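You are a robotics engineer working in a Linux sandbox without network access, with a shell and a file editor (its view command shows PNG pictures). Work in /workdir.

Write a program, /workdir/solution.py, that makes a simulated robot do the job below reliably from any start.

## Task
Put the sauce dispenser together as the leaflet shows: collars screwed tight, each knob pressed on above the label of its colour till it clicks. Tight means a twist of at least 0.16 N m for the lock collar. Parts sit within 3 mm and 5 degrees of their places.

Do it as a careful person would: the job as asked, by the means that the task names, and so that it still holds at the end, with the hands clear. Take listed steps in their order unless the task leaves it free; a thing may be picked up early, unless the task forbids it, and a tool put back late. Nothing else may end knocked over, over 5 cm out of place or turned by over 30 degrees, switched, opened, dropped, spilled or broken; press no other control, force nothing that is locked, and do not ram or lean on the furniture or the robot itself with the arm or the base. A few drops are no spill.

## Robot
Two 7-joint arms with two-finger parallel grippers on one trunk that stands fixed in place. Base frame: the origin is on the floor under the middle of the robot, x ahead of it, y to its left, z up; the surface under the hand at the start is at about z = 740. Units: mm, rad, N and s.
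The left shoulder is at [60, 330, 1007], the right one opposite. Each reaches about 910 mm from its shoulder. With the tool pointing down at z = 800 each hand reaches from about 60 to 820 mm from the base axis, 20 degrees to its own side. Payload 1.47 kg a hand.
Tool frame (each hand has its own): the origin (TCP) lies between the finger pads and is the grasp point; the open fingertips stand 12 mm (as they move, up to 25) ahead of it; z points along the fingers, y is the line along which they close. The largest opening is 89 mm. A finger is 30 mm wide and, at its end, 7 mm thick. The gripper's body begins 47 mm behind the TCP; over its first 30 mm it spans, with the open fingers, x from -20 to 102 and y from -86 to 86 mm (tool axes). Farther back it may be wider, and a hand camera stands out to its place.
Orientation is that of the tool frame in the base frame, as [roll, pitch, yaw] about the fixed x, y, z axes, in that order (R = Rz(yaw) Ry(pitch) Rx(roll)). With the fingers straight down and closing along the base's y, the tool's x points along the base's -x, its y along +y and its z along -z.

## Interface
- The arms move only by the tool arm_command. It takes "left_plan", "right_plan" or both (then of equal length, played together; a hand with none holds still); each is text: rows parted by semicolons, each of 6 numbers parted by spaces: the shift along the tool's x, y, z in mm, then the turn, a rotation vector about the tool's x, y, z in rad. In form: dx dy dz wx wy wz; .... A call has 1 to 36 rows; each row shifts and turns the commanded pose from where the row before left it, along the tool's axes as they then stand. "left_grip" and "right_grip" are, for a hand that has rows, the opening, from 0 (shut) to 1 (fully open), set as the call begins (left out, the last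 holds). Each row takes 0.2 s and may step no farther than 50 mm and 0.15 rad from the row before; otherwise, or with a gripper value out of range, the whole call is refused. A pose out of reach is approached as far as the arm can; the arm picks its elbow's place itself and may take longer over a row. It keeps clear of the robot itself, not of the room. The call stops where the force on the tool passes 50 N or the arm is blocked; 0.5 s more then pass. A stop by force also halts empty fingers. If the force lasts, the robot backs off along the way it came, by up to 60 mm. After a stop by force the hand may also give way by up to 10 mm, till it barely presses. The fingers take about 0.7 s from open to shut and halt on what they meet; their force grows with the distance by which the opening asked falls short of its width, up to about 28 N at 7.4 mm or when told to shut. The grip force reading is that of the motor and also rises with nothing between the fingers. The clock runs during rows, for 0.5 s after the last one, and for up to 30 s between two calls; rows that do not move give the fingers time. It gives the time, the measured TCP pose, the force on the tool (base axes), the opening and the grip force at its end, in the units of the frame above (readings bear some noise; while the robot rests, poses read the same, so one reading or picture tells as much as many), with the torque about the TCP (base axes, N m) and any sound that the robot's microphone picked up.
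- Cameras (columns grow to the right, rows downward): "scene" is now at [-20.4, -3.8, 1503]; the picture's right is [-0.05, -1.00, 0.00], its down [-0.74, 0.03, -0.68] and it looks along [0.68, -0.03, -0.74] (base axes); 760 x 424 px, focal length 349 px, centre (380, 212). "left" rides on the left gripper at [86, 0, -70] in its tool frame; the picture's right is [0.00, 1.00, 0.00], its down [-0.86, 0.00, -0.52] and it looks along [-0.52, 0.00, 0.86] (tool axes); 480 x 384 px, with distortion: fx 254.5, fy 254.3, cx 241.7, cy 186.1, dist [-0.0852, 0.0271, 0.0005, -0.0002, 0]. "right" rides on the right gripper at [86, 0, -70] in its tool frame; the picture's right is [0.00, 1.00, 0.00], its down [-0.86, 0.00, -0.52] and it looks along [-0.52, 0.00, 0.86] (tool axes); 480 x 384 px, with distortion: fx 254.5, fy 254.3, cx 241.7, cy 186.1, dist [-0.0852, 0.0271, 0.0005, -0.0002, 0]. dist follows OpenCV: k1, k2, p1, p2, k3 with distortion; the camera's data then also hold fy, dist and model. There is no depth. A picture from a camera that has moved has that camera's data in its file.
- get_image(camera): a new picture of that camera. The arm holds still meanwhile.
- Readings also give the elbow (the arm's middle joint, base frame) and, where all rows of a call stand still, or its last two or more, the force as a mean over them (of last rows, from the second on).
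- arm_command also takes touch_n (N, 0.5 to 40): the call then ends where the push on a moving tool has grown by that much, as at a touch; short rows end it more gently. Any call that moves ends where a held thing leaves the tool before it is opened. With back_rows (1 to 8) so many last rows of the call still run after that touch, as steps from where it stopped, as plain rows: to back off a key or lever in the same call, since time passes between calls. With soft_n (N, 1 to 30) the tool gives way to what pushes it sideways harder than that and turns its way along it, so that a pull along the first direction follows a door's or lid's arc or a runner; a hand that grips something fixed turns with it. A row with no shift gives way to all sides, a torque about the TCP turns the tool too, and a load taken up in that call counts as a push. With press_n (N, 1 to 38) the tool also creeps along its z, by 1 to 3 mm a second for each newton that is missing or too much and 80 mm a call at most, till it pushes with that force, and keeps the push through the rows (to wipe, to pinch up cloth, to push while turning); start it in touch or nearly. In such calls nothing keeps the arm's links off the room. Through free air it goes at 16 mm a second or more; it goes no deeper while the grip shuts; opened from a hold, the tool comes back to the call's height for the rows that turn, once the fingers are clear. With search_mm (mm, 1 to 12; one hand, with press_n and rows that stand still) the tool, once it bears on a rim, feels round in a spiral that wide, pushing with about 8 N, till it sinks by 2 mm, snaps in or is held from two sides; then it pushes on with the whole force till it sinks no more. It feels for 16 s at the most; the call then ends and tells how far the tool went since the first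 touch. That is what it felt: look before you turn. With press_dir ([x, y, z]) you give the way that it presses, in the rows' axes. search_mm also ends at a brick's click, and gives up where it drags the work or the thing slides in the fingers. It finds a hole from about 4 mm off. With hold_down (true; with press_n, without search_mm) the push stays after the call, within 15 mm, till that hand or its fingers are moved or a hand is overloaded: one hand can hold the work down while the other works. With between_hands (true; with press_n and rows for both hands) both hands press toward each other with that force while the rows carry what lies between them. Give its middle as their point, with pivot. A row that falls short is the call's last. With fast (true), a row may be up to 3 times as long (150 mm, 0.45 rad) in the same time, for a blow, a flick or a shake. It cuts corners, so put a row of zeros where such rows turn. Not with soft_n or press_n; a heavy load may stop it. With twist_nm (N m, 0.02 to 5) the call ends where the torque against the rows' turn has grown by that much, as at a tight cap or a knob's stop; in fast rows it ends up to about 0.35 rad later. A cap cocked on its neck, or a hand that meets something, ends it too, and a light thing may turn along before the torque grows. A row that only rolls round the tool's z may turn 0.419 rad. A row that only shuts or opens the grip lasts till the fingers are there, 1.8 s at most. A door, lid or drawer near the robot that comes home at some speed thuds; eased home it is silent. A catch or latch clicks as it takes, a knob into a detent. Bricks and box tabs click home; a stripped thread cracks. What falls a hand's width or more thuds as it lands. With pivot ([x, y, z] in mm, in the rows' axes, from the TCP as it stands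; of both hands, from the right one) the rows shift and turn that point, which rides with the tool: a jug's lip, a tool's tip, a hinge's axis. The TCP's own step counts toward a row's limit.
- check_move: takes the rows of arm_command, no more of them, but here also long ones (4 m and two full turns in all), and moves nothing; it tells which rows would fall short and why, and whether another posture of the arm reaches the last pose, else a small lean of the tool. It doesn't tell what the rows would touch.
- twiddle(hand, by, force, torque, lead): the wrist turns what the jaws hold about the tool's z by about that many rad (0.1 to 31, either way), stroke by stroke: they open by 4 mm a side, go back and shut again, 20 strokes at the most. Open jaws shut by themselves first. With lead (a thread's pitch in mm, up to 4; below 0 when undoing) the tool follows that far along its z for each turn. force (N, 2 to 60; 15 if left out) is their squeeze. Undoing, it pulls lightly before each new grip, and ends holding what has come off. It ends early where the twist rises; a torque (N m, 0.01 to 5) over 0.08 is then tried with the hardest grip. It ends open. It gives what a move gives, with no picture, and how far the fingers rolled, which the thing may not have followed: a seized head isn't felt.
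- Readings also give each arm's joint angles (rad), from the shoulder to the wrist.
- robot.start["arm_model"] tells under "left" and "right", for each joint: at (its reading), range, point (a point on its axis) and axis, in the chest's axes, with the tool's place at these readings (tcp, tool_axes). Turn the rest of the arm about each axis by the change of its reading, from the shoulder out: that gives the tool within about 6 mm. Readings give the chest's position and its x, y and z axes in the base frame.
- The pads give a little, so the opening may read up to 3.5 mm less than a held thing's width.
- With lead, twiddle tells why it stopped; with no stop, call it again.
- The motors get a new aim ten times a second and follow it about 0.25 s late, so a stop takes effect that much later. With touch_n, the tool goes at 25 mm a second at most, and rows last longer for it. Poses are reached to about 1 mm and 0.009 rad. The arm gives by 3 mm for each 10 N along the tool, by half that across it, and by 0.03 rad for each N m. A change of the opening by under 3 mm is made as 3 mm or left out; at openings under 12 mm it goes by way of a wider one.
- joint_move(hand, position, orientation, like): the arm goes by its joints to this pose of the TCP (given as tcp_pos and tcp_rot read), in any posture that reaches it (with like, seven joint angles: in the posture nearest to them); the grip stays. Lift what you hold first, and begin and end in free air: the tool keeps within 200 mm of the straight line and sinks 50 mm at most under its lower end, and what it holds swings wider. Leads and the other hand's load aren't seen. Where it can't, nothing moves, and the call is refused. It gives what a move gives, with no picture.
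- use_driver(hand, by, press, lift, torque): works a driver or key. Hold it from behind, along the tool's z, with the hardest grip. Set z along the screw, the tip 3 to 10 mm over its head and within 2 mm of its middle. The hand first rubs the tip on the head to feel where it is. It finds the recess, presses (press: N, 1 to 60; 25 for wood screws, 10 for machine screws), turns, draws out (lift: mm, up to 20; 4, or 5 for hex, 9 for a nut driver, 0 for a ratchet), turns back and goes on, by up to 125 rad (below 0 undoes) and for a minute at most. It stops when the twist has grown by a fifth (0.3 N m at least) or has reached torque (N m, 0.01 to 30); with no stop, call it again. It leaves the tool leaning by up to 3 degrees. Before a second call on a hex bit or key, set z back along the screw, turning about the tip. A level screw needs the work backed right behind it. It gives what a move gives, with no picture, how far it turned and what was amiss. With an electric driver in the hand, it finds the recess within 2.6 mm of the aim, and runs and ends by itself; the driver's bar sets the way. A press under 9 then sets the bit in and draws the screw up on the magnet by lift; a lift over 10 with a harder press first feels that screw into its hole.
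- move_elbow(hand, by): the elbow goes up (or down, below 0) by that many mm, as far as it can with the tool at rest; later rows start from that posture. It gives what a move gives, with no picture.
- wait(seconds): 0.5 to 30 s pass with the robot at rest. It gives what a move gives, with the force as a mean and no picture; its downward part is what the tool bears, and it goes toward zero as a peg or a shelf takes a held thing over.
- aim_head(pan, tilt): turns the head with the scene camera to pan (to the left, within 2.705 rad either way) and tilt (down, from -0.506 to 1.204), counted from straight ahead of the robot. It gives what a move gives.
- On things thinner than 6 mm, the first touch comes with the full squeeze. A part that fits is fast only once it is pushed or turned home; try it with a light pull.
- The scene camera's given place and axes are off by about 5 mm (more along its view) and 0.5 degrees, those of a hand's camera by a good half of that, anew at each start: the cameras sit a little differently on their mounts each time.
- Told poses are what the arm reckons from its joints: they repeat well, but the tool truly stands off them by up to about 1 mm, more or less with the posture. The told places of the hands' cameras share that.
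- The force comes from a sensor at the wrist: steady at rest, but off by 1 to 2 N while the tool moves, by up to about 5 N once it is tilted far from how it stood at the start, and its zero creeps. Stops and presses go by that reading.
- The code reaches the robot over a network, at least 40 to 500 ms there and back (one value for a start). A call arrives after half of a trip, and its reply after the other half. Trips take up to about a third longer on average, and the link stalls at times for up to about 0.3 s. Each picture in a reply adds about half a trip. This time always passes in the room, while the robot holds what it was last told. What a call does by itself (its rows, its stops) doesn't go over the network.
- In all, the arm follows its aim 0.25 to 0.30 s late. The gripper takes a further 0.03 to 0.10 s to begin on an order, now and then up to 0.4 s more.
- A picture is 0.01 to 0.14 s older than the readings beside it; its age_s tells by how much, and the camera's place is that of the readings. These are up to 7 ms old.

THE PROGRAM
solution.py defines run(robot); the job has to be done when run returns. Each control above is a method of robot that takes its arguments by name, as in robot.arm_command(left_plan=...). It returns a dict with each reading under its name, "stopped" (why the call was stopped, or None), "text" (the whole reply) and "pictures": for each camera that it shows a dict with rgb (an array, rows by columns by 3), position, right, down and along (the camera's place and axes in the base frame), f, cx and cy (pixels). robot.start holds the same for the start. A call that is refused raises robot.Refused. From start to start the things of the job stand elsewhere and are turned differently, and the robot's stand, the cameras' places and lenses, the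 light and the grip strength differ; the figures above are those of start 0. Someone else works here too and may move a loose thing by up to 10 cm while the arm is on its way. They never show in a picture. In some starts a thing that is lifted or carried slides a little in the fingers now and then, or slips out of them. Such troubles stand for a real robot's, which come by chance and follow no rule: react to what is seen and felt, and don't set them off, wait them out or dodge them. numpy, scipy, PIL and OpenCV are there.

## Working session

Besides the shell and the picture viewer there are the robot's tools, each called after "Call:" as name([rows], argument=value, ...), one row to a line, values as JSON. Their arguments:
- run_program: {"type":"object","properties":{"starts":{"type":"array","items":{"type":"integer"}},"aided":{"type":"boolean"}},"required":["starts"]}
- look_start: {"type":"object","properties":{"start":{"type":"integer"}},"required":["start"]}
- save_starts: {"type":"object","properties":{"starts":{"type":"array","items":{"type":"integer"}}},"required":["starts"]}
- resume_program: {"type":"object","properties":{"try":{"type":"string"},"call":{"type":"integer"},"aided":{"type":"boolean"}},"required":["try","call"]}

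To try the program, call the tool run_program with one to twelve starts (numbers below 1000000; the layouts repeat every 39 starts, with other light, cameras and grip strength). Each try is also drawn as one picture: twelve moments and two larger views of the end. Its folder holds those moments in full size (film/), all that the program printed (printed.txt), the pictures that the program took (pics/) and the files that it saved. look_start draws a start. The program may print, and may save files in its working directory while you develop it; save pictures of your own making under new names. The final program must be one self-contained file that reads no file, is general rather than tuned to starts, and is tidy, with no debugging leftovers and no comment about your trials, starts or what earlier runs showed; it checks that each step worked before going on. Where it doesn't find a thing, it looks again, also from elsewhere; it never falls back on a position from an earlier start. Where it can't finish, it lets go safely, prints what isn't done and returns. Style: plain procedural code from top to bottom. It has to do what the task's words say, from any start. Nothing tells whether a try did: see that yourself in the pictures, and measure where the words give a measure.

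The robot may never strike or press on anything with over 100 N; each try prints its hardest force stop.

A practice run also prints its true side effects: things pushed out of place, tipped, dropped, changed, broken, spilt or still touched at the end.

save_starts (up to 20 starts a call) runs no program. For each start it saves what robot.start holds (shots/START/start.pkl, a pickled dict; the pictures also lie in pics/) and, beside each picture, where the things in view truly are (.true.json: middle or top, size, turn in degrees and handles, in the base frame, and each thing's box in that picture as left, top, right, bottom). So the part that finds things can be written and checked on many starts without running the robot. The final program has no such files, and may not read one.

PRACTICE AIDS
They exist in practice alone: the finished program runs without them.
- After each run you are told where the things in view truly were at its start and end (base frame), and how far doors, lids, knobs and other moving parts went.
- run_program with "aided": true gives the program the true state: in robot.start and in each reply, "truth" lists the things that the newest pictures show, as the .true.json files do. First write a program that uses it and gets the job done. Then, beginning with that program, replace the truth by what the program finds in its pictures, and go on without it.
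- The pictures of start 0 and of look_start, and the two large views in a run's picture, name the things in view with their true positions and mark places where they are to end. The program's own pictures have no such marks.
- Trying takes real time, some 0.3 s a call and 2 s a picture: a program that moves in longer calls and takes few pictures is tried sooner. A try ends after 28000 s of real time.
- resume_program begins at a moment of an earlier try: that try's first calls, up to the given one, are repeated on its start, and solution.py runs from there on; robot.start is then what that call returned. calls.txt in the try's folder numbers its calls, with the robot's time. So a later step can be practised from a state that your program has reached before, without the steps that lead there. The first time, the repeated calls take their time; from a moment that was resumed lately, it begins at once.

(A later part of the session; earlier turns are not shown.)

```bash
cd /workdir; cat src/g_task.py
```

```text
# ---------------------------------------------------------------- looking round

# Where the left hand's camera goes to see the table: x, y, heading and lean. The right one mirrors it.
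SURVEY = ((570, 130, 0, 0.45), (540, 390, 0, 0.45), (740, 390, 0, 0.45),
          (640, 400, 1.4, 0.15), (760, 130, 0, 0.4), (620, 85, -1.4, 0.1))


def survey_pose(hand, stop, nearer=0):
    x, y, heading, lean = stop
    return camera_pose((x - nearer, y * SIDE[hand], 1070), heading * SIDE[hand], lean)


def survey(hands, nearer=0):
    """Views of the whole table, taken by hands that are already high above it."""
    views = {hand: [] for hand in hands}
    for stop in SURVEY:
        ends = {hand: (hand, tool_of(hand), survey_pose(hand, stop, nearer)) for hand in hands}
        count = max(row_count(*ends[hand], 46) for hand in hands)
        command("arm_command", **{hand + "_grip": 1.0 for hand in hands},
                **{hand + "_plan": plan_text(rows_between(*ends[hand], count)) for hand in hands})
        for hand in hands:
            views[hand].append(look(hand))
    return views


def take_stock():
    """Both hands look over the table; the same pictures calibrate their cameras. Returns all their views."""
    for hand in SIDE:
        if not take_posture(hand, survey_pose(hand, SURVEY[0]), [0.5, -0.2, -0.1, 2.3, -0.4, 0.6, 0.7]):
            move(hand, survey_pose(hand, SURVEY[0]))
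    views = {hand: [] for hand in SIDE}
    for nearer in (0, 50, 100):
        qualities = []
        for hand, new in survey(SIDE, nearer).items():
            JOB["mount"][hand], quality = calibrate(views[hand] + new)
            views[hand] = [make_view(v, v["tool"], v["width"], JOB["mount"][hand]) for v in views[hand] + new]
            qualities.append(quality)
        if min(qualities) > 0.5 and find_everything(views):
            return views["left"] + views["right"]
    raise Trouble("the dispenser and its trays are not to be seen")


def look_down_from(hand, point, heights, leans=(0.4, 0.54, 0.2, 0.0)):
    """A view with the camera straight over a point, from the first pose that is clear and in reach, or None."""
    opening = None if hand in JOB["held"] else 89
    things, points = near_to(obstacles(), point, 260), load_points(hand, opening or reading(hand, "width"))
    for z in heights:
        for lean in leans:
            for turn in (0, 0.6, -0.6, 1.2, -1.2):
                pose = camera_pose((point[0], point[1], z), bearing(hand, point) + turn, lean)
                if spare_reach(hand, pose) > 8 and clearance(place(pose, points), things) > 15:
                    travel(hand, pose, opening=opening)
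                    return look(hand)
    return None


def close_view(hand, point):
    """A close view from straight above by a hand, else by the other one; None if neither gets there."""
    for looker in (hand, OTHER[hand]):
        view = look_down_from(looker, point, range(int(point[2]) + 160, 1100, 30))
        if view is not None:
            return view
    return None


def look_at_well(hand, aside):
    """A view of a hand's well from over all that may stand there, some way toward the shoulder; or None."""
    centre = well_pose(hand)[:3, 3]
    point = centre + aside * unit((shoulder(hand) - centre) * (1, 1, 0))
    return look_down_from(hand, point, (1070, 1090), leans=(0.54, 0.4))


def measure_loose(kind, pose, view):
    """The pose of a loose part from a close view of where it is thought to be, or None."""
    if view is None:
        return None
    if kind == "ball":
        area, poses = around(pose[:3, 3], 40), [frame((0, 0, pose[2, 3]))]
        found = peaks(patch_responses(kind, [view], area, poses, pose[2, 3] + 8), area, poses, 4)
        found = [at for at, merit in found if merit > 0.175 and apart(at, pose) < 8]
        pose, quality = best_of(fit_resting(kind, at, [view], 5) for at in found[:1])
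        return pose if quality > 0.17 else None
    starts = [pose] if is_lying(pose) else flange_turns(kind, pose)
    pose, quality = best_of(fit_resting(kind, start, [view], 10) for start in starts)
    needed = {"spring": 0.25, "plunger": 0.25, "barrel": 0.4}.get(kind, 0.5) if is_lying(pose) else 0.31
    return pose if quality > (0.55 if kind == "lid" else needed) else None


def inspect(key, guess, views):
    """How a part rests near a guessed pose, by a close view together with those at hand; None if it is not there."""
    kind, spot = key[1], middle_of(key[1], guess)
    view = close_view(key[0], spot)
    found = [] if view is None else candidates(key, views + [view], around(spot, 110), fallen=True)
    found = [match for match in found if level_distance(middle_of(kind, match[0]), spot) < 25]
    if not found and kind == "ball":
        return None
    pose = measure_loose(kind, best_of(found)[0] if found else guess, view)
    return None if pose is None else right_way_up(kind, pose, view, views + [view])


def search_for(key):
    """Look over the table for a part, with the other hand too if need be. Returns whether it was found."""
    hand = key[0]
    views = [view for view in (look_at_well(hand, 0), look_at_well(hand, 75)) if view is not None]
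    for looker, nearer in ((hand, 0), (OTHER[hand], 0), (hand, 100), (OTHER[hand], 100)):
        travel(looker, survey_pose(looker, SURVEY[0], nearer), opening=89)
        views += survey([looker], nearer)[looker]
        found = candidates(key, views, (AREA[0] - nearer,) + AREA[1:], fallen=True)
        for guess, _ in sorted(found, key=lambda match: -promise(key, match))[:3]:
            pose = inspect(key, guess, views)
            JOB["sought"][key].append(middle_of(key[1], guess))
            if pose is not None:
                JOB["things"][key] = pose
                return True
    return False


def find_labels(views):
    """Read which well is whose, with a look at each long side if the views at hand do not show it."""
    body = JOB["things"]["", "body"]
    pose, wells, plain = read_labels(views, body)
    for side in sorted((-1, 1), key=lambda side: place(body, (0, side, 0))[0]):
        for out in (200, 170, 140):
            if plain < 0.25:
                point = place(body, (0, side * out, 0))
                view = look_down_from("left" if point[1] > 0 else "right", point, [1040], leans=[0.54])
                views = views + [view] * (view is not None)
                pose, wells, plain = read_labels(views, body)
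    if plain < 0.12:
        raise Trouble("the labels could not be read")
    JOB["things"]["", "body"] = pose
    JOB["well"] = {hand: wells[JOB["colour"][hand]] for hand in SIDE}


# ---------------------------------------------------------------- the dispenser's body

def well_pose(hand, body=None):
    return (JOB["things"]["", "body"] if body is None else body) @ frame((JOB["well"][hand], 0, 0))


def body_model():
    """The dispenser's outline from above, with the lids that are on it."""
    edges = MODELS["body"]["edges"]
    for hand, x in JOB["well"].items():
        if (hand, "lid") in JOB["done"]:
            lid = MODELS["lid"]["edges"] + (x, 0, PARTS["lid"]["seat"], 0, 0, 0, 0)
            edges = np.vstack([edges[edges[:, 0] * x < 0], lid])
    return model([edges], MODELS["body"]["solids"])


def measure_body(hand):
    """Look at the dispenser from over a hand's well; if it has been moved, so has all that is on it."""
    things, shape = JOB["things"], body_model()
    for heights in ([1030, 1060, 1090], [1090, 1060], [1060]):
        body, view = things["", "body"], look_down_from(hand, well_pose(hand)[:3, 3], heights)
        if view is None:
            break
        pose, quality = fit(shape, body, [view], [4, 4, 0.4, 0, 0, 0.03], span=12)
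        if quality < 0.4:
            pose, quality = find_flat(shape, [view], BODY_AREA, TABLE, 88)
            if quality < 0.3:
                continue
            pose = pose @ frame((0, 0, 0), np.pi * (pose[:3, 0] @ body[:3, 0] < 0))
        moved = apart(pose, body)
        things["", "body"] = pose
        for key in things.keys() & JOB["done"] if moved > 4 else ():
            things[key] = at_height(pose, body[2, 3]) @ np.linalg.inv(body) @ things[key]
        if moved < 30:
            JOB["overhead"][hand] = view
            return
    raise Trouble("the dispenser is not to be seen")


def out_of_reach(body):
    """By how much the wells and spouts lie too far from the arms that serve them."""
    return max(level_distance(place(well_pose(hand, body), spot), shoulder(hand)) - limit
               for hand in SIDE for spot, limit in (((0, 0, 0), 662), ((0, -58, 0), 690)))


def plan_slide():
    """The shortest clear slide of the dispenser that brings both wells within reach."""
    body = JOB["things"]["", "body"]
    edge = place(body, rectangle(-121, 121, -71, 71, 5, 0, 0, 6)[:, :3])
    things = near_to(obstacles(skip=[("", "body")]), body[:3, 3], 400)
    parts = [(hull_of(key[1]), pose) for key, pose in JOB["things"].items() if key[1] in STEPS]
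    needed = min(clearance(edge, things) - 1.5, 8)
    shifts = [np.array([x, y, 0]) for x in range(0, -241, -6) for y in range(-120, 121, 6)]
    best, best_cost = None, np.inf
    for shift in sorted((s for s in shifts if out_of_reach(frame(s) @ body) < -3), key=np.linalg.norm):
        if np.linalg.norm(shift) > best_cost:
            break
        cost = np.linalg.norm(shift) + 2 * max(30 - clearance(edge + shift, parts), 0)
        swept = np.vstack([edge + shift * share for share in np.linspace(0, 1, 16)])
        if cost < best_cost and clearance(swept, things) > needed:
            best, best_cost = shift, cost
    if best is None:
        raise Trouble("there is no room to bring the dispenser within reach")
    return best


def slide_body(hand):
    """Take the dispenser by the wall between its wells and draw it nearer."""
    body, shift = JOB["things"]["", "body"], plan_slide()
    holds = [body @ tool_pose((0, y, 84), heading, lean) for lean in (0, 0.2, 0.4, 0.55)
             for y in (0, -25, 25, -45, 45) for heading in (np.pi / 2, -np.pi / 2)]
    holds = [hold for hold in holds if spare_reach(hand, raised(hold, 45)) > 8 and abs(twist_of(hand, hold)) < 2.2]
    if not holds:
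        raise Trouble("the dispenser is out of reach")
    travel(hand, raised(holds[0], 45), opening=34)
    if not feel_down(hand, 45, force=6) and 3 < grip(hand, 0) < 16:
        goal = tool_of(hand)[:3, 3] + shift
        play(hand, shift_rows(hand, shift, 8))
        # The arm gives under the drag: pull on by as much, then take the strain off again.
        lag = np.clip(goal - tool_of(hand)[:3, 3], -15, 15) * (1, 1, 0)
        play(hand, shift_rows(hand, lag, 4) + [np.zeros(6)] + shift_rows(hand, -lag, 4))
        JOB["things"]["", "body"] = frame((shift + tool_of(hand)[:3, 3] - goal) * (1, 1, 0)) @ body
    grip(hand, 34)
    lift(hand, 45)


def bring_body_within_reach():
    if out_of_reach(JOB["things"]["", "body"]) < 6:
        return
    hand = min(SIDE, key=lambda side: np.linalg.norm(JOB["things"]["", "body"][:3, 3] - shoulder(side)))
    for _ in range(5):
        measure_body(hand)
        if out_of_reach(JOB["things"]["", "body"]) < 6:
            return
        slide_body(hand)
    raise Trouble("the dispenser could not be brought within reach")


# ---------------------------------------------------------------- picking up

def hover_height(kind):
    """How far over its grip the hand stops for a last look at a part."""
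    return max(PARTS[kind]["height"] - PARTS[kind]["tips"][0] + 20, 40)


def drawn_back(tool, by):
    """A grip's pose raised by some height, along the fingers' faces so that the part stays midway between them."""
    way = (0, 0, 1) - tool[2, 1] * tool[:3, 1]
    return frame(by * way / way[2]) @ tool


def tightness(gap):
    """The cost of passing something at a distance. The models are a little large, so a graze is not ruled out."""
    return 0.5 * max(10 - gap, 0) ** 2 + 25 * max(2 - gap, 0) + 100 * (gap < 0) if gap > -3 else np.inf


def has_fallen(kind, pose):
    """Whether a part is tipped too far for its usual grip."""
    return kind in FALLEN_GRIPS and tilt_of(pose) > 1


def holds_on(kind, pose):
    """Ways for the tool to meet a part, with their costs: the part's axis is z, and the camera is on its +x side."""
    part, tilt, holds = PARTS[kind], tilt_of(pose), []
    if not has_fallen(kind, pose):
        leans, heights, depths = (0, 0.2, -0.2, 0.38, -0.38, 0.55), np.add(part["tips"], 8), [8]
        aside = 6 if kind in ("collar", "knob") else 5
        offsets = {"lid": [0], "ball": (0, 5, -5, 9, -9)}.get(kind, (0, aside, -aside))
    else:
        # The hand comes in aslant, so that it can turn the part by a quarter and still stay off the table.
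        # Where there is no room for that, it comes from above and first takes the part out into the open.
        leans = [way * (tilt - slant) for way in (1, -1) for slant in (0.38, 0.5, 0.65, 0.8, 0.95, 1.1, 0, -0.3)]
        heights, depths, offsets = FALLEN_GRIPS[kind], (9, 5, 3), (0, 6, -6, 11, -11)
    for lean in leans:
        for rank, height in enumerate(heights):
            for depth in depths:
                holds += [(3 * rank + abs(offset) + depths[0] - depth,
                           tool_pose((0, 0, height), 0, lean) @ frame((-offset, 0, depth - fingertip(part["width"]))))
                          for offset in offsets]
    return holds


def grasp_options(hand, kind, pose):
    """Ways to grip a part, cheapest first, as cost, tool pose and by how much the jaws open wider than the part."""
    spot, spins = (0, 0, 0), bearing(hand, pose[:3, 3]) - yaw_of(pose) + np.arange(-17, 18) * 0.18
    if kind == "lid":
        spot, spins = (0, -58.5, 0), (np.pi / 2, -np.pi / 2)
    elif is_lying(pose):
        upward = np.arctan2(pose[2, 1], pose[2, 0])
        spins = np.add.outer((upward, upward + np.pi), (0, 0.2, -0.2, 0.4, -0.4, 0.65, -0.65)).ravel()
    options = []
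    for cost, hold in holds_on(kind, pose):
        if has_fallen(kind, pose):
            leans = [lean for lie, lean in ways_to_rest(kind, np.linalg.inv(hold)) if lie[0] < tilt_of(pose) - 1]
            cost += 80 * max(abs(leans[0]) - 1.0, 0) if leans else 100
        for spin in spins:
            tool = pose @ frame(spot, spin) @ hold
            slant = np.pi - tilt_of(tool)
            if slant < 1.2 and spare_reach(hand, drawn_back(tool, hover_height(kind))) > 6:
                twist = abs(twist_of(hand, tool))
                total = cost + 40 * slant + 40 * abs(tool[2, 1]) + 1.5 * twist + 10 * max(twist - 2.2, 0)
                options += [(total, tool, 17), (total + 5, tool, 9)] * int(twist < MOST_TWIST)
    return sorted(options, key=lambda option: option[0])


def plan_grasp(hand, key):
    """The grip with the most room that a hand can get on a part, as cost, tool pose and opening; or None."""
    kind, pose = key[1], JOB["things"][key]
    middle, above = middle_of(kind, pose), hover_height(kind)
    loose = [other for other in JOB["things"] if other[1] in STEPS[2:] and other not in JOB["done"] + [key]]
< truncated lines 307-612 >
...oints = hand_points(PARTS[kind]["width"] + 12)
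    count = {"lid": 1, "barrel": 4}.get(kind, 24)
    ranked = []
    for turn in np.arange(count) * 2 * np.pi / count:
        tool = entry @ frame((0, 0, 0), turn) @ np.linalg.inv(held)
        gap = clearance(place(raised(tool, TABLE + PARTS[kind]["rest"] - entry[2, 3]), points), things)
        twist, short = abs(twist_of(hand, tool)), max(8 - spare_reach(hand, raised(tool, 40)), 0)
        ranked.append((min(tightness(gap), 100) + 3 * twist + 500 * (twist > MOST_TWIST) + 20 * short, turn))
    return min(ranked)[1]


def tool_over(hand, gate, turn, height, aim=(0, 0)):
    """The tool pose that holds the part upright at some height over a gate."""
    foot = frame((*aim, height)) @ gate_pose(hand, gate) @ frame((0, 0, 0), turn)
    return foot @ np.linalg.inv(JOB["held"][hand]["pose"])


def chance(misses, play_room, doubt):
    """How likely a part goes in when it is set down off the middle."""
    return 1 / (1 + np.exp((np.linalg.norm(misses, axis=-1) - play_room) / doubt))


def pass_gate(hand, gate, turn):
    """Lower the part through a gate. Each time it lands on the rim, that rules out some places for the opening."""
    target, _, play_room, sway = gate
    along, across = (OFFSETS @ unit(tool_of(hand)[:2, axis]) for axis in (0, 1))
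    belief = (1 + (along / 1.8) ** 2 + (across / (1.8 if target == "body" else 1.1)) ** 2) ** -3
    height = 13 if JOB["held"][hand]["kind"] == "spring" else 5
    for attempt in range(14):
        aim = OFFSETS[np.argmax(chance(OFFSETS[:, None] - OFFSETS, play_room, 0.25) @ belief)]
        nudge = sway * (0, 0, 1, -1, 0, 2, -2)[attempt % 7]
        align(hand, tool_over(hand, gate, turn + nudge, height, aim), JOB["held"][hand]["pose"][:3, 3])
        rim = gate_pose(hand, gate)[:3, 3]
        touched = feel_down(hand, 0, held_pose(hand)[2, 3] - rim[2] + 6.5)
        offset = held_pose(hand)[:3, 3] - rim
        if not touched or offset[2] < -3.5:
            return
        if gate is GATES["collar"][-1]:
            # A collar that has met its thread would lift the barrel, so it feels its way without being lifted.
            play(hand, [np.zeros(6)] * 2, press_n=8, search_mm=3)
            return
        belief *= 1 - 0.85 * chance(OFFSETS - offset[:2], play_room, 0.15)
        slid = raised(held_pose(hand), -max(offset[2], 0))
        JOB["held"][hand]["pose"] = np.linalg.inv(tool_of(hand)) @ slid
        lift(hand, 7 - min(offset[2], 0), pace=7)
        view = look(hand)
        measure_held(hand, view, 0)
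        measure_target(hand, target, view)
    raise Trouble("the %s does not go in" % JOB["held"][hand]["kind"])


def approach(hand, kind):
    """Carry a part over its well and measure both. Returns how the part is turned there."""
    gate = GATES[kind][0]
    for _ in range(3):
        turn = plan_insertion(hand, kind)
        if kind == "lid":
            travel(hand, tool_over(hand, gate, turn, 60), pace=36)
            measure_held(hand, look(hand), 10)
        travel(hand, tool_over(hand, gate, turn, 35 if gate[0] == "plunger" else 24), pace=36)
        view = look(hand)
        check_hold(hand, view)
        if measure_target(hand, gate[0], view):
            return turn
        measure_body(hand)
        if not JOB["done"] and out_of_reach(JOB["things"]["", "body"]) > 6:
            raise Trouble("the dispenser has been moved out of reach")
    raise Trouble("the place for the %s is not to be seen" % kind)


def insert(hand, kind):
    """Lower a part into its well till it rests there, or can drop the rest of the way. The fingers keep hold."""
    turn, gates, rest = approach(hand, kind), GATES[kind], TABLE + PARTS[kind]["rest"]
    if kind == "ball":
        move(hand, tool_over(hand, gates[0], turn, 10), pace=12)
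    else:
        pass_gate(hand, gates[0], turn)
    for gate in gates[1:]:
        feel_down(hand, held_pose(hand)[2, 3] - gate_pose(hand, gate)[2, 3] - 9, force=6)
        view = look(hand)
        measure_held(hand, view, 0)
        measure_target(hand, gate[0], view)
        pass_gate(hand, gate, turn)
    way = held_pose(hand)[2, 3] - rest
    if kind in ("ball", "spring"):
        feel_down(hand, way)
    elif way > 1.5 and not feel_down(hand, way - 4, min(way, 4) + 5):
        raise Trouble("the %s finds nothing to rest on" % kind)


def come_down_to(hand, goal, opening):
    """Go to a pose at a well: straight if the hand is already over it, else by way of a pose that is."""
    if apart(tool_of(hand), goal) > 25:
        travel(hand, raised(goal, 80), opening=opening)
    grip(hand, opening)
    move(hand, goal, pace=20)


def screw_collar(hand):
    """Turn the collar down the barrel's thread, stroke by stroke, till it is tight."""
    axis, width = gate_pose(hand, GATES["collar"][-1])[:3, 3], PARTS["collar"]["width"]
    axis[:2] += np.clip(well_pose(hand)[:2, 3] - axis[:2], -1.2, 1.2)
    for _ in range(8):
        z = axis[2] - 3.5 - min(JOB["turned"], THREAD_TURN) * THREAD_LEAD + fingertip(width)
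        start = tool_pose((axis[0], axis[1], z), bearing(hand, axis) + 2.3)
        if np.linalg.norm((tool_of(hand) - start)[:3, 3]) < 5 and JOB["turned"]:
            back = pose_numbers(hand, start)[3] - pose_numbers(hand, tool_of(hand))[3]
            play(hand, [(0, 0, 0, 0, 0, -back / 14)] * 14)
        come_down_to(hand, start, width + 9)
        if abs(grip(hand, 0) - width) > 4:
            grip(hand, width + 9)
            raise Trouble("the jaws did not close on the collar")
        tight = screw_stroke(hand)
        grip(hand, width + 9)
        if tight:
            # The barrel has turned along until its flange met the rails: set it midway between them again.
            grip(hand, 0)
            play(hand, [(0, 0, 0, 0, 0, -0.0125)] * 4)
            grip(hand, width + 9)
            return
    raise Trouble("the collar does not come tight")


def screw_stroke(hand):
    """Turn the gripped collar as far as the wrist goes, slowly near the thread's end. Returns whether it is tight."""
    steps, before = [], pose_numbers(hand, tool_of(hand))[3]
    while sum(steps) < 4.5:
        steps.append(0.25 if JOB["turned"] + sum(steps) < THREAD_TURN - 2 else 0.125)
    stopped = play(hand, [(0, 0, step * THREAD_LEAD, 0, 0, step) for step in steps], twist_nm=0.1)
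    tight = bool(stopped) and tighten(hand)
    stroke = before - pose_numbers(hand, tool_of(hand))[3]
    if tight and JOB["turned"] + stroke < 0.65 * THREAD_TURN:
        # Tight so soon, the collar is cocked: back it off.
        play(hand, [(0, 0, -stroke * THREAD_LEAD / 20, 0, 0, -stroke / 20)] * 20)
        return False
    JOB["turned"] += stroke
    return tight


def tighten(hand):
    """Turn on in small steps. Returns whether the twist has come well over what counts as tight."""
    twists = []
    while len(twists) < 12 and max(twists, default=0) < 0.24:
        play(hand, [(0, 0, 0, 0, 0, 0.05), np.zeros(6)])
        twists.append(reading(hand, "torque")[2])
    return max(twists) > 0.2


def press_knob(hand):
    """Press on the knob's top with the shut fingertips till it clicks."""
    top = place(JOB["things"][hand, "plunger"], (0, 0, 95)) + (0, 0, 15)
    come_down_to(hand, tool_pose(top + (0, 0, fingertip(0) + 7), pose_numbers(hand, tool_of(hand))[3]), 0)
    if feel_down(hand, 0, 14, force=3):
        for force in (26, 36):
            if "snap" not in JOB["heard"]:
                play(hand, [np.zeros(6)] * 8, press_n=force)
    lift(hand, 30)
    if "snap" not in JOB["heard"]:
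        raise Trouble("the knob did not click")


# ---------------------------------------------------------------- checking, and the job as a whole

def look_into_well(hand, kind):
    """A view from straight over the well, as near as the parts in it allow."""
    centre = well_pose(hand) if kind == "lid" else JOB["things"][hand, "barrel"]
    view = look_down_from(hand, centre[:3, 3], range(1000, 1100, 15))
    if view is None:
        raise Trouble("the %s well is out of reach" % hand)
    return view


def bore_contrast(hand, kind, view):
    """How much brighter than the bore's wall the place of the ball or of the spring's top coil looks from above."""
    barrel = measure_seated(hand, "barrel", JOB["things"][hand, "barrel"], [view], SPREADS["barrel"])[0]
    height, radii = (22, (0.5, 2, 3.5)) if kind == "ball" else (68, (10, 11, 12))
    rings = [ring(radius, height, spacing=1e3)[:, :3] for radius in radii] + [ring(13, 90, spacing=1e3)[:, :3]]
    light = sample(view["smooth"], project(view, place(barrel, rings))).mean(-1)
    return light[:3].max(0).mean() / light[3].mean()


def seen_at_well(hand, kind, views):
    """The pose in which some views show a part at its well, or None."""
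    seat = JOB["things"][hand, kind]
    if kind in ("ball", "spring"):
        gain = bore_contrast(hand, kind, views[0]) / bore_contrast(hand, kind, JOB["overhead"][hand])
        return seat if mouth_is_open(hand, views) and gain > {"ball": 1.35, "spring": 1.1}[kind] else None
    extra = (3, 3, 2, 0.027, 0.027, 0.02) if kind == "lid" else (0.5, 0.5, 2, 0.015, 0.015, 0)
    found, spread = [], np.add(SPREADS[kind], extra)
    for rise in (0, 6, 12):
        for start in flange_turns(kind, raised(seat, rise)) if rise else [seat]:
            pose, quality = measure_seated(hand, kind, start, views, spread)
            found.append((pose, quality - 0.004 * rise))
    pose, quality = best_of(found)
    return pose if quality > 0.42 else None


def is_seated(kind, pose, seat):
    slack, lean = (3.5, 0.05) if kind in ("lid", "barrel") else (7, 0.12)
    deep = PARTS[kind]["seat"] - slack < pose[2, 3] - TABLE < PARTS[kind]["rest"] + slack
    return deep and tilt_of(pose) < lean and apart(pose, seat) < 5


def check_seat(hand, kind):
    """Whether a part shows in its well, as deep as it goes by itself.

    From above an empty hole may pass for it, so what stands out of the well is first looked at from the side.
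    A part that is not in place counts as loose again: where it shows, or else at a place that has yet to be found.
    """
    things, key = JOB["things"], (hand, kind)
    pose = things.get(key, gate_pose(hand, GATES[kind][0]))
    things[key] = pose = seat = frame((*pose[:2, 3], TABLE + PARTS[kind]["seat"]), yaw_of(pose))
    views = [] if kind in ("ball", "spring") else [view for view in [look_at_well(hand, 75)] if view is not None]
    if views:
        pose = seen_at_well(hand, kind, views)
    if pose is not None:
        views.append(look_into_well(hand, kind))
        pose = seen_at_well(hand, kind, views)
    if pose is None:
        del things[key]
    elif shows_underside(kind, pose, views[-1]):
        things[key] = turned_over(kind, pose)
    elif is_seated(kind, pose, seat):
        note_targets(hand, kind, views[-1])
        return True
    else:
        things[key] = pose
    return False


def note_targets(hand, kind, view):
    """Measure, in a view from above, what the next part will go into."""
    JOB["overhead"][hand] = view
    for following in STEPS[STEPS.index(kind) + 1:][:1]:
        for target in {gate[0] for gate in GATES[following]}:
            measure_target(hand, target, view)


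def put_in(hand, kind):
    """Fetch a part, put it into its well and let go. The fingers stay round a collar."""
    if kind == "lid":
        measure_body(hand)
        if not JOB["done"]:
            bring_body_within_reach()
    JOB.update(heard="", turned=0.0)
    fetch(hand, kind)
    insert(hand, kind)
    let_go(hand, 10, 0 if kind == "collar" else hover_height(kind))


def make_fast(hand, kind):
    """Finish a step once the part is in its well, and check it: by the thread's turns, by the click or by a look."""
    if kind == "collar":
        screw_collar(hand)
        lift(hand, 80, pace=30)
        JOB["things"][hand, kind] = at_height(JOB["things"][hand, kind], TABLE + PARTS[kind]["seat"])
        note_targets(hand, kind, look_into_well(hand, kind))
    elif kind == "knob":
        press_knob(hand)
    elif not check_seat(hand, kind):
        raise Trouble("the %s is not seen in its place" % kind)


def install(hand, kind):
    """Do one step of the leaflet at one well, with a few tries. Returns whether it is done."""
    key = hand, kind
    JOB["left_over_well"] = False
    for attempt in range(10):
        try:
            for holder in list(JOB["held"]):
                set_down(holder)
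            if attempt:
                park(hand)
            if not (JOB["left_over_well"] and check_seat(hand, kind)):
                if key not in JOB["things"] and not search_for(key):
                    break
                put_in(hand, kind)
            elif kind not in ("collar", "knob"):
                return True
            make_fast(hand, kind)
            return True
        except Trouble as trouble:
            print("%s pump: %s" % (JOB["colour"][hand], trouble))
    hidden = kind in ("ball", "spring") and JOB["left_over_well"] and not JOB["held"] and key not in JOB["things"]
    if hidden and mouth_is_open(hand, [look_into_well(hand, kind)]):
        print("The %s left the fingers over its barrel and shows nowhere else: it is taken to be inside." % kind)
        return True
    return False


def assemble():
    find_labels(take_stock())
    bring_body_within_reach()
    hands = list(SIDE)
    for kind in STEPS:
        for hand in hands:
            if not install(hand, kind):
                raise Trouble("the %s of the %s pump could not be fitted" % (kind, JOB["colour"][hand]))
            JOB["done"].append((hand, kind))
        hands.reverse()


def withdraw():
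    """Set down what is still held, at the worst right under the hand, and take both hands clear of the work."""
    for hand in sorted(SIDE, key=lambda side: side not in JOB["held"]):
        for attempt in range(3):
            try:
                if hand in JOB["held"] and attempt < 2:
                    set_down(hand)
                elif hand in JOB["held"]:
                    feel_down(hand, tool_of(hand)[2, 3] - TABLE)
                    let_go(hand, 24, 100)
                park(hand)
                break
            except Trouble as trouble:
                print("%s hand: %s" % (hand, trouble))


def run(robot):
    steps = [(hand, kind) for kind in STEPS for hand in SIDE]
    JOB.clear()
    JOB.update(robot=robot, reading=robot.start, heard="", mount=dict.fromkeys(SIDE, NOMINAL_MOUNT),
               things={}, held={}, done=[], overhead={},
               sought={key: [] for key in steps}, failed_grips={key: [] for key in steps})
    try:
        assemble()
    except Trouble as trouble:
        print("Stopped:", trouble)
    if "colour" in JOB:
        withdraw()
    left = ["%s (%s hand)" % (kind, hand) for hand, kind in steps if (hand, kind) not in JOB["done"]]
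    print("Not done: " + ", ".join(left) if left else "The dispenser is assembled.")
```

```bash
cd /workdir; sed -n 305,615p src/g_task.py
```

```text
    middle, above = middle_of(kind, pose), hover_height(kind)
    loose = [other for other in JOB["things"] if other[1] in STEPS[2:] and other not in JOB["done"] + [key]]
    small = near_to([(hull_of(other[1]), JOB["things"][other]) for other in loose], middle, 200)
    things = near_to(obstacles(skip=loose + [key]), middle, 200 if is_standing(pose) else 380)
    things = [(solids, at) for solids, at in things if kind != "ball" or apart(at, pose) > 4]
    if kind == "barrel" and not is_standing(pose):
        things.append((MODELS[kind]["solids"][1:], pose))
    own, floor = MODELS[kind]["solids"] or HULLS[kind], min(floor_under(middle), TABLE + TRAY_FLOOR)
    grips, ranked = {spare: hand_points(PARTS[kind]["width"] + spare) for spare in (0, 9, 17)}, []
    for cost, tool, spare in grasp_options(hand, kind, pose):
        if len(ranked) >= 8 and cost > ranked[7][0]:
            break
        points = place(tool, np.vstack([grips[0], grips[spare]]))
        if points[:, 2].min() < floor + 0.5 or gap_to([(own, pose)], points) < -1.5:
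            continue
        if min(gap_to([(own, pose)], place(drawn_back(tool, rise), grips[spare])) for rise in (8, 16)) < 0:
            continue
        if kind == "lid":
            cost += 100 * (abs(twist_of(hand, well_pose(key[0]) @ np.linalg.inv(pose) @ tool)) > MOST_TWIST)
        sight = np.linspace(middle, place(drawn_back(tool, above), NOMINAL_MOUNT[:3, 3]), 12)[2:]
        # Small parts would give way and the clutter is only roughly known, so neither rules a grip out.
        gaps = clutter_gaps(points)
        cost += tightness(min(gap_to(things, points), max(gap_to(small, points), -2)))
        cost += 10 * (clearance(sight, things + small) < 8)
        cost += tightness(gaps.min() + 0.01) + 0.3 * (gaps == 0).sum()
        # One like a grip that has failed comes last.
        cost += sum(60 * (tool[:3, 1] @ failed[:3, 1]) ** 8 + 20 * (tool[:3, 2] @ failed[:3, 2]) ** 40
                    for failed in JOB["failed_grips"][key])
        if cost < np.inf:
            ranked = sorted(ranked + [(cost, tool, PARTS[kind]["width"] + spare)], key=lambda option: option[0])
    for cost, tool, opening in ranked[:8]:
        make_way(hand)
        if in_reach(hand, route(hand, drawn_back(tool, above), opening) + [tool]):
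            return cost, tool, opening
    JOB["failed_grips"][key] += [tool for _, tool, _ in ranked[:1]]
    return None


def plan_drag(key):
    """A pose of the shut fingertips on a lying part, and a shift that takes the part to more room; or None.

    The shift runs nearly along the part's axis, since the part would roll from under the fingers otherwise.
    """
    hand, kind = key
    pose, (radius, low, high) = JOB["things"][key], hull_of(kind)[0]
    top, tips = place(pose, (0, 0, (low + high) / 2)) + (0, 0, radius), hand_points(0)
    things, core = near_to(obstacles(skip=[key]), top, 400), place(pose, rod(0, 0, PARTS[kind]["height"], 8)[:, :3])
    tools = [tool_pose(top, bearing(hand, top) + twist, lean) @ frame((12 * np.sign(lean), 0, -fingertip(0)))
             for lean in (0, 0.2, -0.2, 0.4, -0.4, 0.6, -0.6) for twist in np.arange(-7, 8) * 0.35]
    tools = [tool for tool in tools if clearance(place(tool, tips), things) > 3]
    shifts = [length * place(frame((0, 0, 0), turn), unit(pose[:3, 2] * (1, 1, 0)))
              for length in np.outer((40, 70, 100, 130, 160), (1, -1)).ravel() for turn in np.arange(-3, 4) * 0.15]
    rooms = [min(clearance(core + shift + (0, 0, 60), things), 75) - 0.1 * np.linalg.norm(shift) for shift in shifts]
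    least = min(clearance(core, things) - 1, 4)
    for shift in np.array(shifts)[np.argsort(rooms)[::-1][:35]]:
        path = np.linspace(0, shift, 9)[:, None]
        for tool in tools if clearance(np.vstack(core + path), things) > least else ():
            reach = min(spare_reach(hand, raised(end, 30)) for end in (tool, frame(shift) @ tool))
            if reach > 6 and clearance(np.vstack(place(tool, tips) + path), things) > 3:
                return tool, shift
    return None


def drag_out(key):
    """Draw a part that lies where no grip fits out into the open, under light pressure of the shut fingertips."""
    hand, drag = key[0], plan_drag(key)
    if drag is not None:
        tool, shift = drag
        travel(hand, raised(tool, 30), opening=0)
        if feel_down(hand, 20, 14, force=3) and abs(tool_of(hand)[2, 3] - tool[2, 3]) < 6:
            play(hand, shift_rows(hand, shift, 5), press_n=3, press_dir=(-tool_of(hand)[2, :3]).tolist())
        lift(hand, 30)


def give_up_place(key, why):
    del JOB["things"][key]
    raise Trouble(why % key[1])


def measure_from_above(key):
    kind, pose = key[1], JOB["things"][key]
    JOB["things"][key] = pose = measure_loose(kind, pose, close_view(key[0], middle_of(kind, pose)))
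    if pose is None:
        give_up_place(key, "the %s is not where it was")


def reach_for(key):
    """Bring an open hand over a part and measure the part anew. Returns the hand, its grip's pose and its opening."""
    kind, things = key[1], JOB["things"]
    # Seen from the side, a spring's coils leave its middle in doubt.
    overhead = kind == "spring" or not is_standing(things[key])
    if overhead:
        measure_from_above(key)
    hand, grasp = key[0], plan_grasp(key[0], key)
    if grasp is None or grasp[0] > 220:
        other = plan_grasp(OTHER[hand], key)
        if other is not None and (grasp is None or other[0] + 60 < grasp[0]):
            hand, grasp = OTHER[hand], other
    if grasp is None:
        if kind in ON_SIDE and is_lying(things[key]):
            drag_out(key)
        give_up_place(key, "there is no room to grip the %s")
    (_, tool, opening), before, above = grasp, things[key], hover_height(kind)
    try:
        travel(hand, drawn_back(tool, above), opening=opening)
    except Trouble:
        JOB["failed_grips"][key].append(tool)
        raise
    if is_standing(before):
        pose = measure_loose(kind, before, look(hand))
        if pose is None:
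            measure_from_above(key)
            travel(hand, drawn_back(tool, above), opening=opening)
        elif not overhead or np.linalg.norm((pose - before)[:3, 3]) > 3.5:
            things[key] = pose
    change = things[key] @ np.linalg.inv(before) if kind == "lid" else frame((things[key] - before)[:3, 3])
    return hand, change @ tool, opening


def pick_up(key):
    """Lift a part with its own hand or, where that cannot get at it, with the other. Returns the hand."""
    kind = key[1]
    hand, tool, opening = reach_for(key)
    move(hand, drawn_back(tool, hover_height(kind) - 1))
    way_in = tool - drawn_back(tool, tool_of(hand)[2, 3] - tool[2, 3])
    play(hand, shift_rows(hand, way_in[:3, 3], 4.8), touch_n=5)
    reached = tool_of(hand)
    blocked = reached[2, 3] > tool[2, 3] + 3
    if blocked or abs(grip(hand, 0) - PARTS[kind]["width"]) > 3.2:
        grip(hand, opening)
        move(hand, drawn_back(tool, hover_height(kind)))
        JOB["failed_grips"][key].append(tool)
        if blocked and len(JOB["failed_grips"][key]) % 2:
            raise Trouble("the hand met something on its way to the %s" % kind)
        give_up_place(key, "the jaws did not close on the %s")
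    pose, JOB["sought"][key] = JOB["things"].pop(key), []
    held = np.linalg.inv(tool) @ pose
    held[:3, 3] = place(np.linalg.inv(reached), pose[:3, 3]) * (1, 0, 1)
    JOB["held"][hand] = {"key": key, "kind": kind, "pose": held}
    lift(hand, 35, pace=15)
    return hand


def let_go(hand, play_room, rise):
    pose = held_pose(hand)
    key = part_leaves(hand)
    JOB["things"][key] = pose
    grip(hand, PARTS[key[1]]["width"] + play_room)
    if rise:
        lift(hand, rise)


def ways_to_rest(kind, held):
    """The ways in which a held part can be laid on a floor, upright first, each with the tool's lean for it."""
    ways, points = [], hand_points(PARTS[kind]["width"] + 24)
    tipped = np.arctan2(held[0, 2], -held[2, 2])
    for lie in [UPRIGHT] + [lies[kind] for lies in (ON_SIDE, UPSIDE_DOWN) if kind in lies]:
        for lean in sorted({wrap(tipped - lie[0]), wrap(tipped + lie[0])}, key=abs):
            tool = tool_pose((0, 0, 0), 0, lean)
            if abs(lean) < 1.25 and place(tool, points)[:, 2].min() - (tool @ held)[2, 3] + lie[1] > -3:
                ways.append((lie, lean))
    return ways


def free_spots(key, things):
    """Places on the table or a tray in easy reach of the hand that needs the part, each with the room round it."""
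    spots = []
    for spot in box_points((400, 720, -450, 450, 0, 0), 20):
        spot[2] = floor_under(spot)
        reach = spare_reach(key[0], tool_pose(spot + (0, 0, 150), 0))
        if spot[2] < TABLE + 10 and 30 < reach < 350:
            spots.append((spot, clearance(spot[None] + (0, 0, 5), things)))
    return [(spot, room) for spot, room in spots if room > (64 if key[1] == "lid" else 42)]


def plan_set_down(hand):
    """A tool pose that rests the held part on a free spot, as near upright as the grip allows, and how it rests."""
    key, kind, held = (JOB["held"][hand][name] for name in ("key", "kind", "pose"))
    things, gripper, part = obstacles(), hand_points(PARTS[kind]["width"] + 24), place(held, part_points(kind))
    spots, now = free_spots(key, things), tool_of(hand)
    for lie, lean in ways_to_rest(kind, held):
        options, checks = [], 0
        for spot, room in spots:
            for twist in np.arange(-6, 7) * 0.4:
                tool = tool_pose((0, 0, 0), bearing(hand, spot) + twist, lean)
                tool[:3, 3] = spot + (0, 0, lie[1]) - (tool @ held)[:3, 3]
                if 15 < spare_reach(hand, raised(tool, 40)) < 380:
                    # A part that cannot be stood up yet goes to a new and roomy place, pointing to the table's front.
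                    cost = apart(tool, now) if lie == UPRIGHT else abs(apart(tool, now) - 100) + 4 * max(110 - room, 0)
                    options.append((cost + 60 * abs(twist) + 250 * (tool @ held)[0, 2], tool))
        for _, tool in sorted(options, key=lambda option: option[0]):
            if checks == 25:
                break
            if clearance(place(tool, part), things) > 5 and clearance(place(tool, gripper), things) > 18:
                checks += 1
                if in_reach(hand, route(hand, raised(tool, 35)) + [tool]):
                    return tool, lie
    raise Trouble("there is no room to set the %s down" % kind)


def set_down(hand):
    """Rest what a hand holds on a free spot, and leave the hand high over it."""
    key, kind = JOB["held"][hand]["key"], JOB["held"][hand]["kind"]
    tool, lie = plan_set_down(hand)
    travel(hand, raised(tool, 35), pace=36)
    feel_down(hand, 20, 27)
    let_go(hand, 24, PARTS[kind]["height"] + 25)
    pose = JOB["things"][key]
    middle = middle_of(kind, pose)
    yaw = np.arctan2(pose[1, 2], pose[0, 2]) if is_lying(pose) else yaw_of(pose)
    JOB["things"][key] = frame(middle * (1, 1, 0)) @ resting(kind, lie, floor_under(middle), yaw)


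def fetch(hand, kind):
    """Take a part in hand with a grip that can put it in. Any other grip first sets it down anew."""
    for _ in range(5):
        pose, holder = JOB["things"][hand, kind], pick_up((hand, kind))
        if holder == hand and (is_standing(pose) if kind == "spring" else not has_fallen(kind, pose)):
            return
        set_down(holder)
        park(holder)
    raise Trouble("the %s could not be stood up" % kind)


# ---------------------------------------------------------------- putting in

# By how much an opening may lie off the place where it is seen.
OFFSETS = np.stack(np.meshgrid(*[np.arange(-4, 4.1, 0.25)] * 2), -1).reshape(-1, 2)
# How far each thing may be off its known pose when it is measured again.
SPREADS = {"body": [1, 1, 0.4, 0, 0, 0.006], "lid": [1, 1, 0.4, 0.003, 0.003, 0.01],
           "barrel": [1, 1, 0.4, 0.003, 0.003, 0.03], "plunger": [0.5, 0.5, 0.4, 0.01, 0.01, 0],
           "collar": [1, 1, 0.4, 0.003, 0.003, 0], "knob": [1, 1, 0.4, 0.003, 0.003, 0]}


def measure_held(hand, view, slide):
    """Update how the part lies in the fingers, where it can swing and may have slid down by up to `slide`.

    Returns the quality of the match.
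    """
    kind, held = JOB["held"][hand]["kind"], JOB["held"][hand]["pose"]
    if kind in ("ball", "spring"):
        return 0.0
    short = kind in ("collar", "knob")
    spread = [1.2, 0.2, 2.0 if slide else 0.3, 0.004, 0.02 if short else 0.05,
              {"lid": 0.01, "barrel": 0.04}.get(kind, 0)]
    pivot, found = view["tool"] @ frame((0, 0, 15)), []
    for swing in [0] if short else 0.12 * np.array([0, -1, 1, -2, 2, -3, 3, -4, 4]):
        for drop in range(0, slide + 1, 5):
            swung = raised(pivot @ motion([0, 0, 0, 0, swing, 0]) @ frame((0, 0, -15)) @ held, -drop)
            for turned, start in enumerate(flange_turns(kind, swung)):
                pose, quality = fit(MODELS[kind], start, [view], spread, span=14, pivot=pivot)
                found.append((pose, quality - 0.008 * drop - 0.12 * abs(swing) - 0.04 * bool(turned)))
        if best_of(found)[1] > 0.48:
            break
    pose, quality = best_of(found)
    if quality > 0.25:
        JOB["held"][hand]["pose"] = np.linalg.inv(view["tool"]) @ pose
    return quality


def check_hold(hand, view):
    """Measure the held part. A collar or knob may turn out to have been taken up askew or the wrong way up."""
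    held, quality = JOB["held"][hand], measure_held(hand, view, 10)
    if shows_underside(held["kind"], held_pose(hand), view):
        held["pose"] = turned_over(held["kind"], held["pose"])
        raise Trouble("the %s is upside down" % held["kind"])
    if held["kind"] in UPSIDE_DOWN and quality < 0.35:
        raise Trouble("the %s lies askew in the fingers" % held["kind"])


def measure_seated(hand, kind, start, views, spread):
    """Match a thing at a hand's well to some views: its pose and the quality of the match.

    A view past a held part is backed by the last one from above, if the thing has not moved since.
    """
    shape = MODELS["stem" if kind == "plunger" else kind]
    others = [(MODELS[k]["solids"], JOB["things"][h, k]) for h, k in JOB["done"]
              if k in ("lid", "collar") and (h, k) != (hand, kind)]
    if hand in JOB["held"]:
        views = [dict(view, load=(hull_of(JOB["held"][hand]["kind"]), held_pose(hand))) for view in views]
    pose, quality = fit(shape, start, views, spread, span=max(8, 3 * spread[0]), others=others)
    if hand in JOB["held"] and apart(pose, start) < 1.5:
        pose, quality = fit(shape, start, views + [JOB["overhead"][hand]], spread, span=4, others=others)
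    return pose, quality


def measure_target(hand, kind, view):
    """Update the pose of the thing that a part goes into. Returns whether it was seen."""
    key = "" if kind == "body" else hand, kind
    pose, quality = measure_seated(hand, kind, JOB["things"][key], [view], SPREADS[kind])
    if quality > 0.3:
        JOB["things"][key] = pose
    return quality > 0.3


def gate_pose(hand, gate):
    """Where a part's foot is as it comes to a gate."""
    kind, height = gate[:2]
    target = well_pose(hand) if kind == "body" else JOB["things"][hand, kind]
    seat = 0 if kind == "body" else PARTS[kind]["seat"]
    return frame((*place(target, (0, 0, height))[:2], TABLE + seat + height), yaw_of(target))


def plan_insertion(hand, kind):
    """How far to turn a part about the upright so that the hand has the most room while putting it in."""
    held, entry = JOB["held"][hand]["pose"], gate_pose(hand, GATES[kind][0])
    things = near_to(obstacles(skip=[(hand, "plunger"), (hand, "barrel"), (hand, "collar")]), entry[:3, 3], 200)
    points = hand_points(PARTS[kind]["width"] + 12)
    count = {"lid": 1, "barrel": 4}.get(kind, 24)
    ranked = []
    for turn in np.arange(count) * 2 * np.pi / count:
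```

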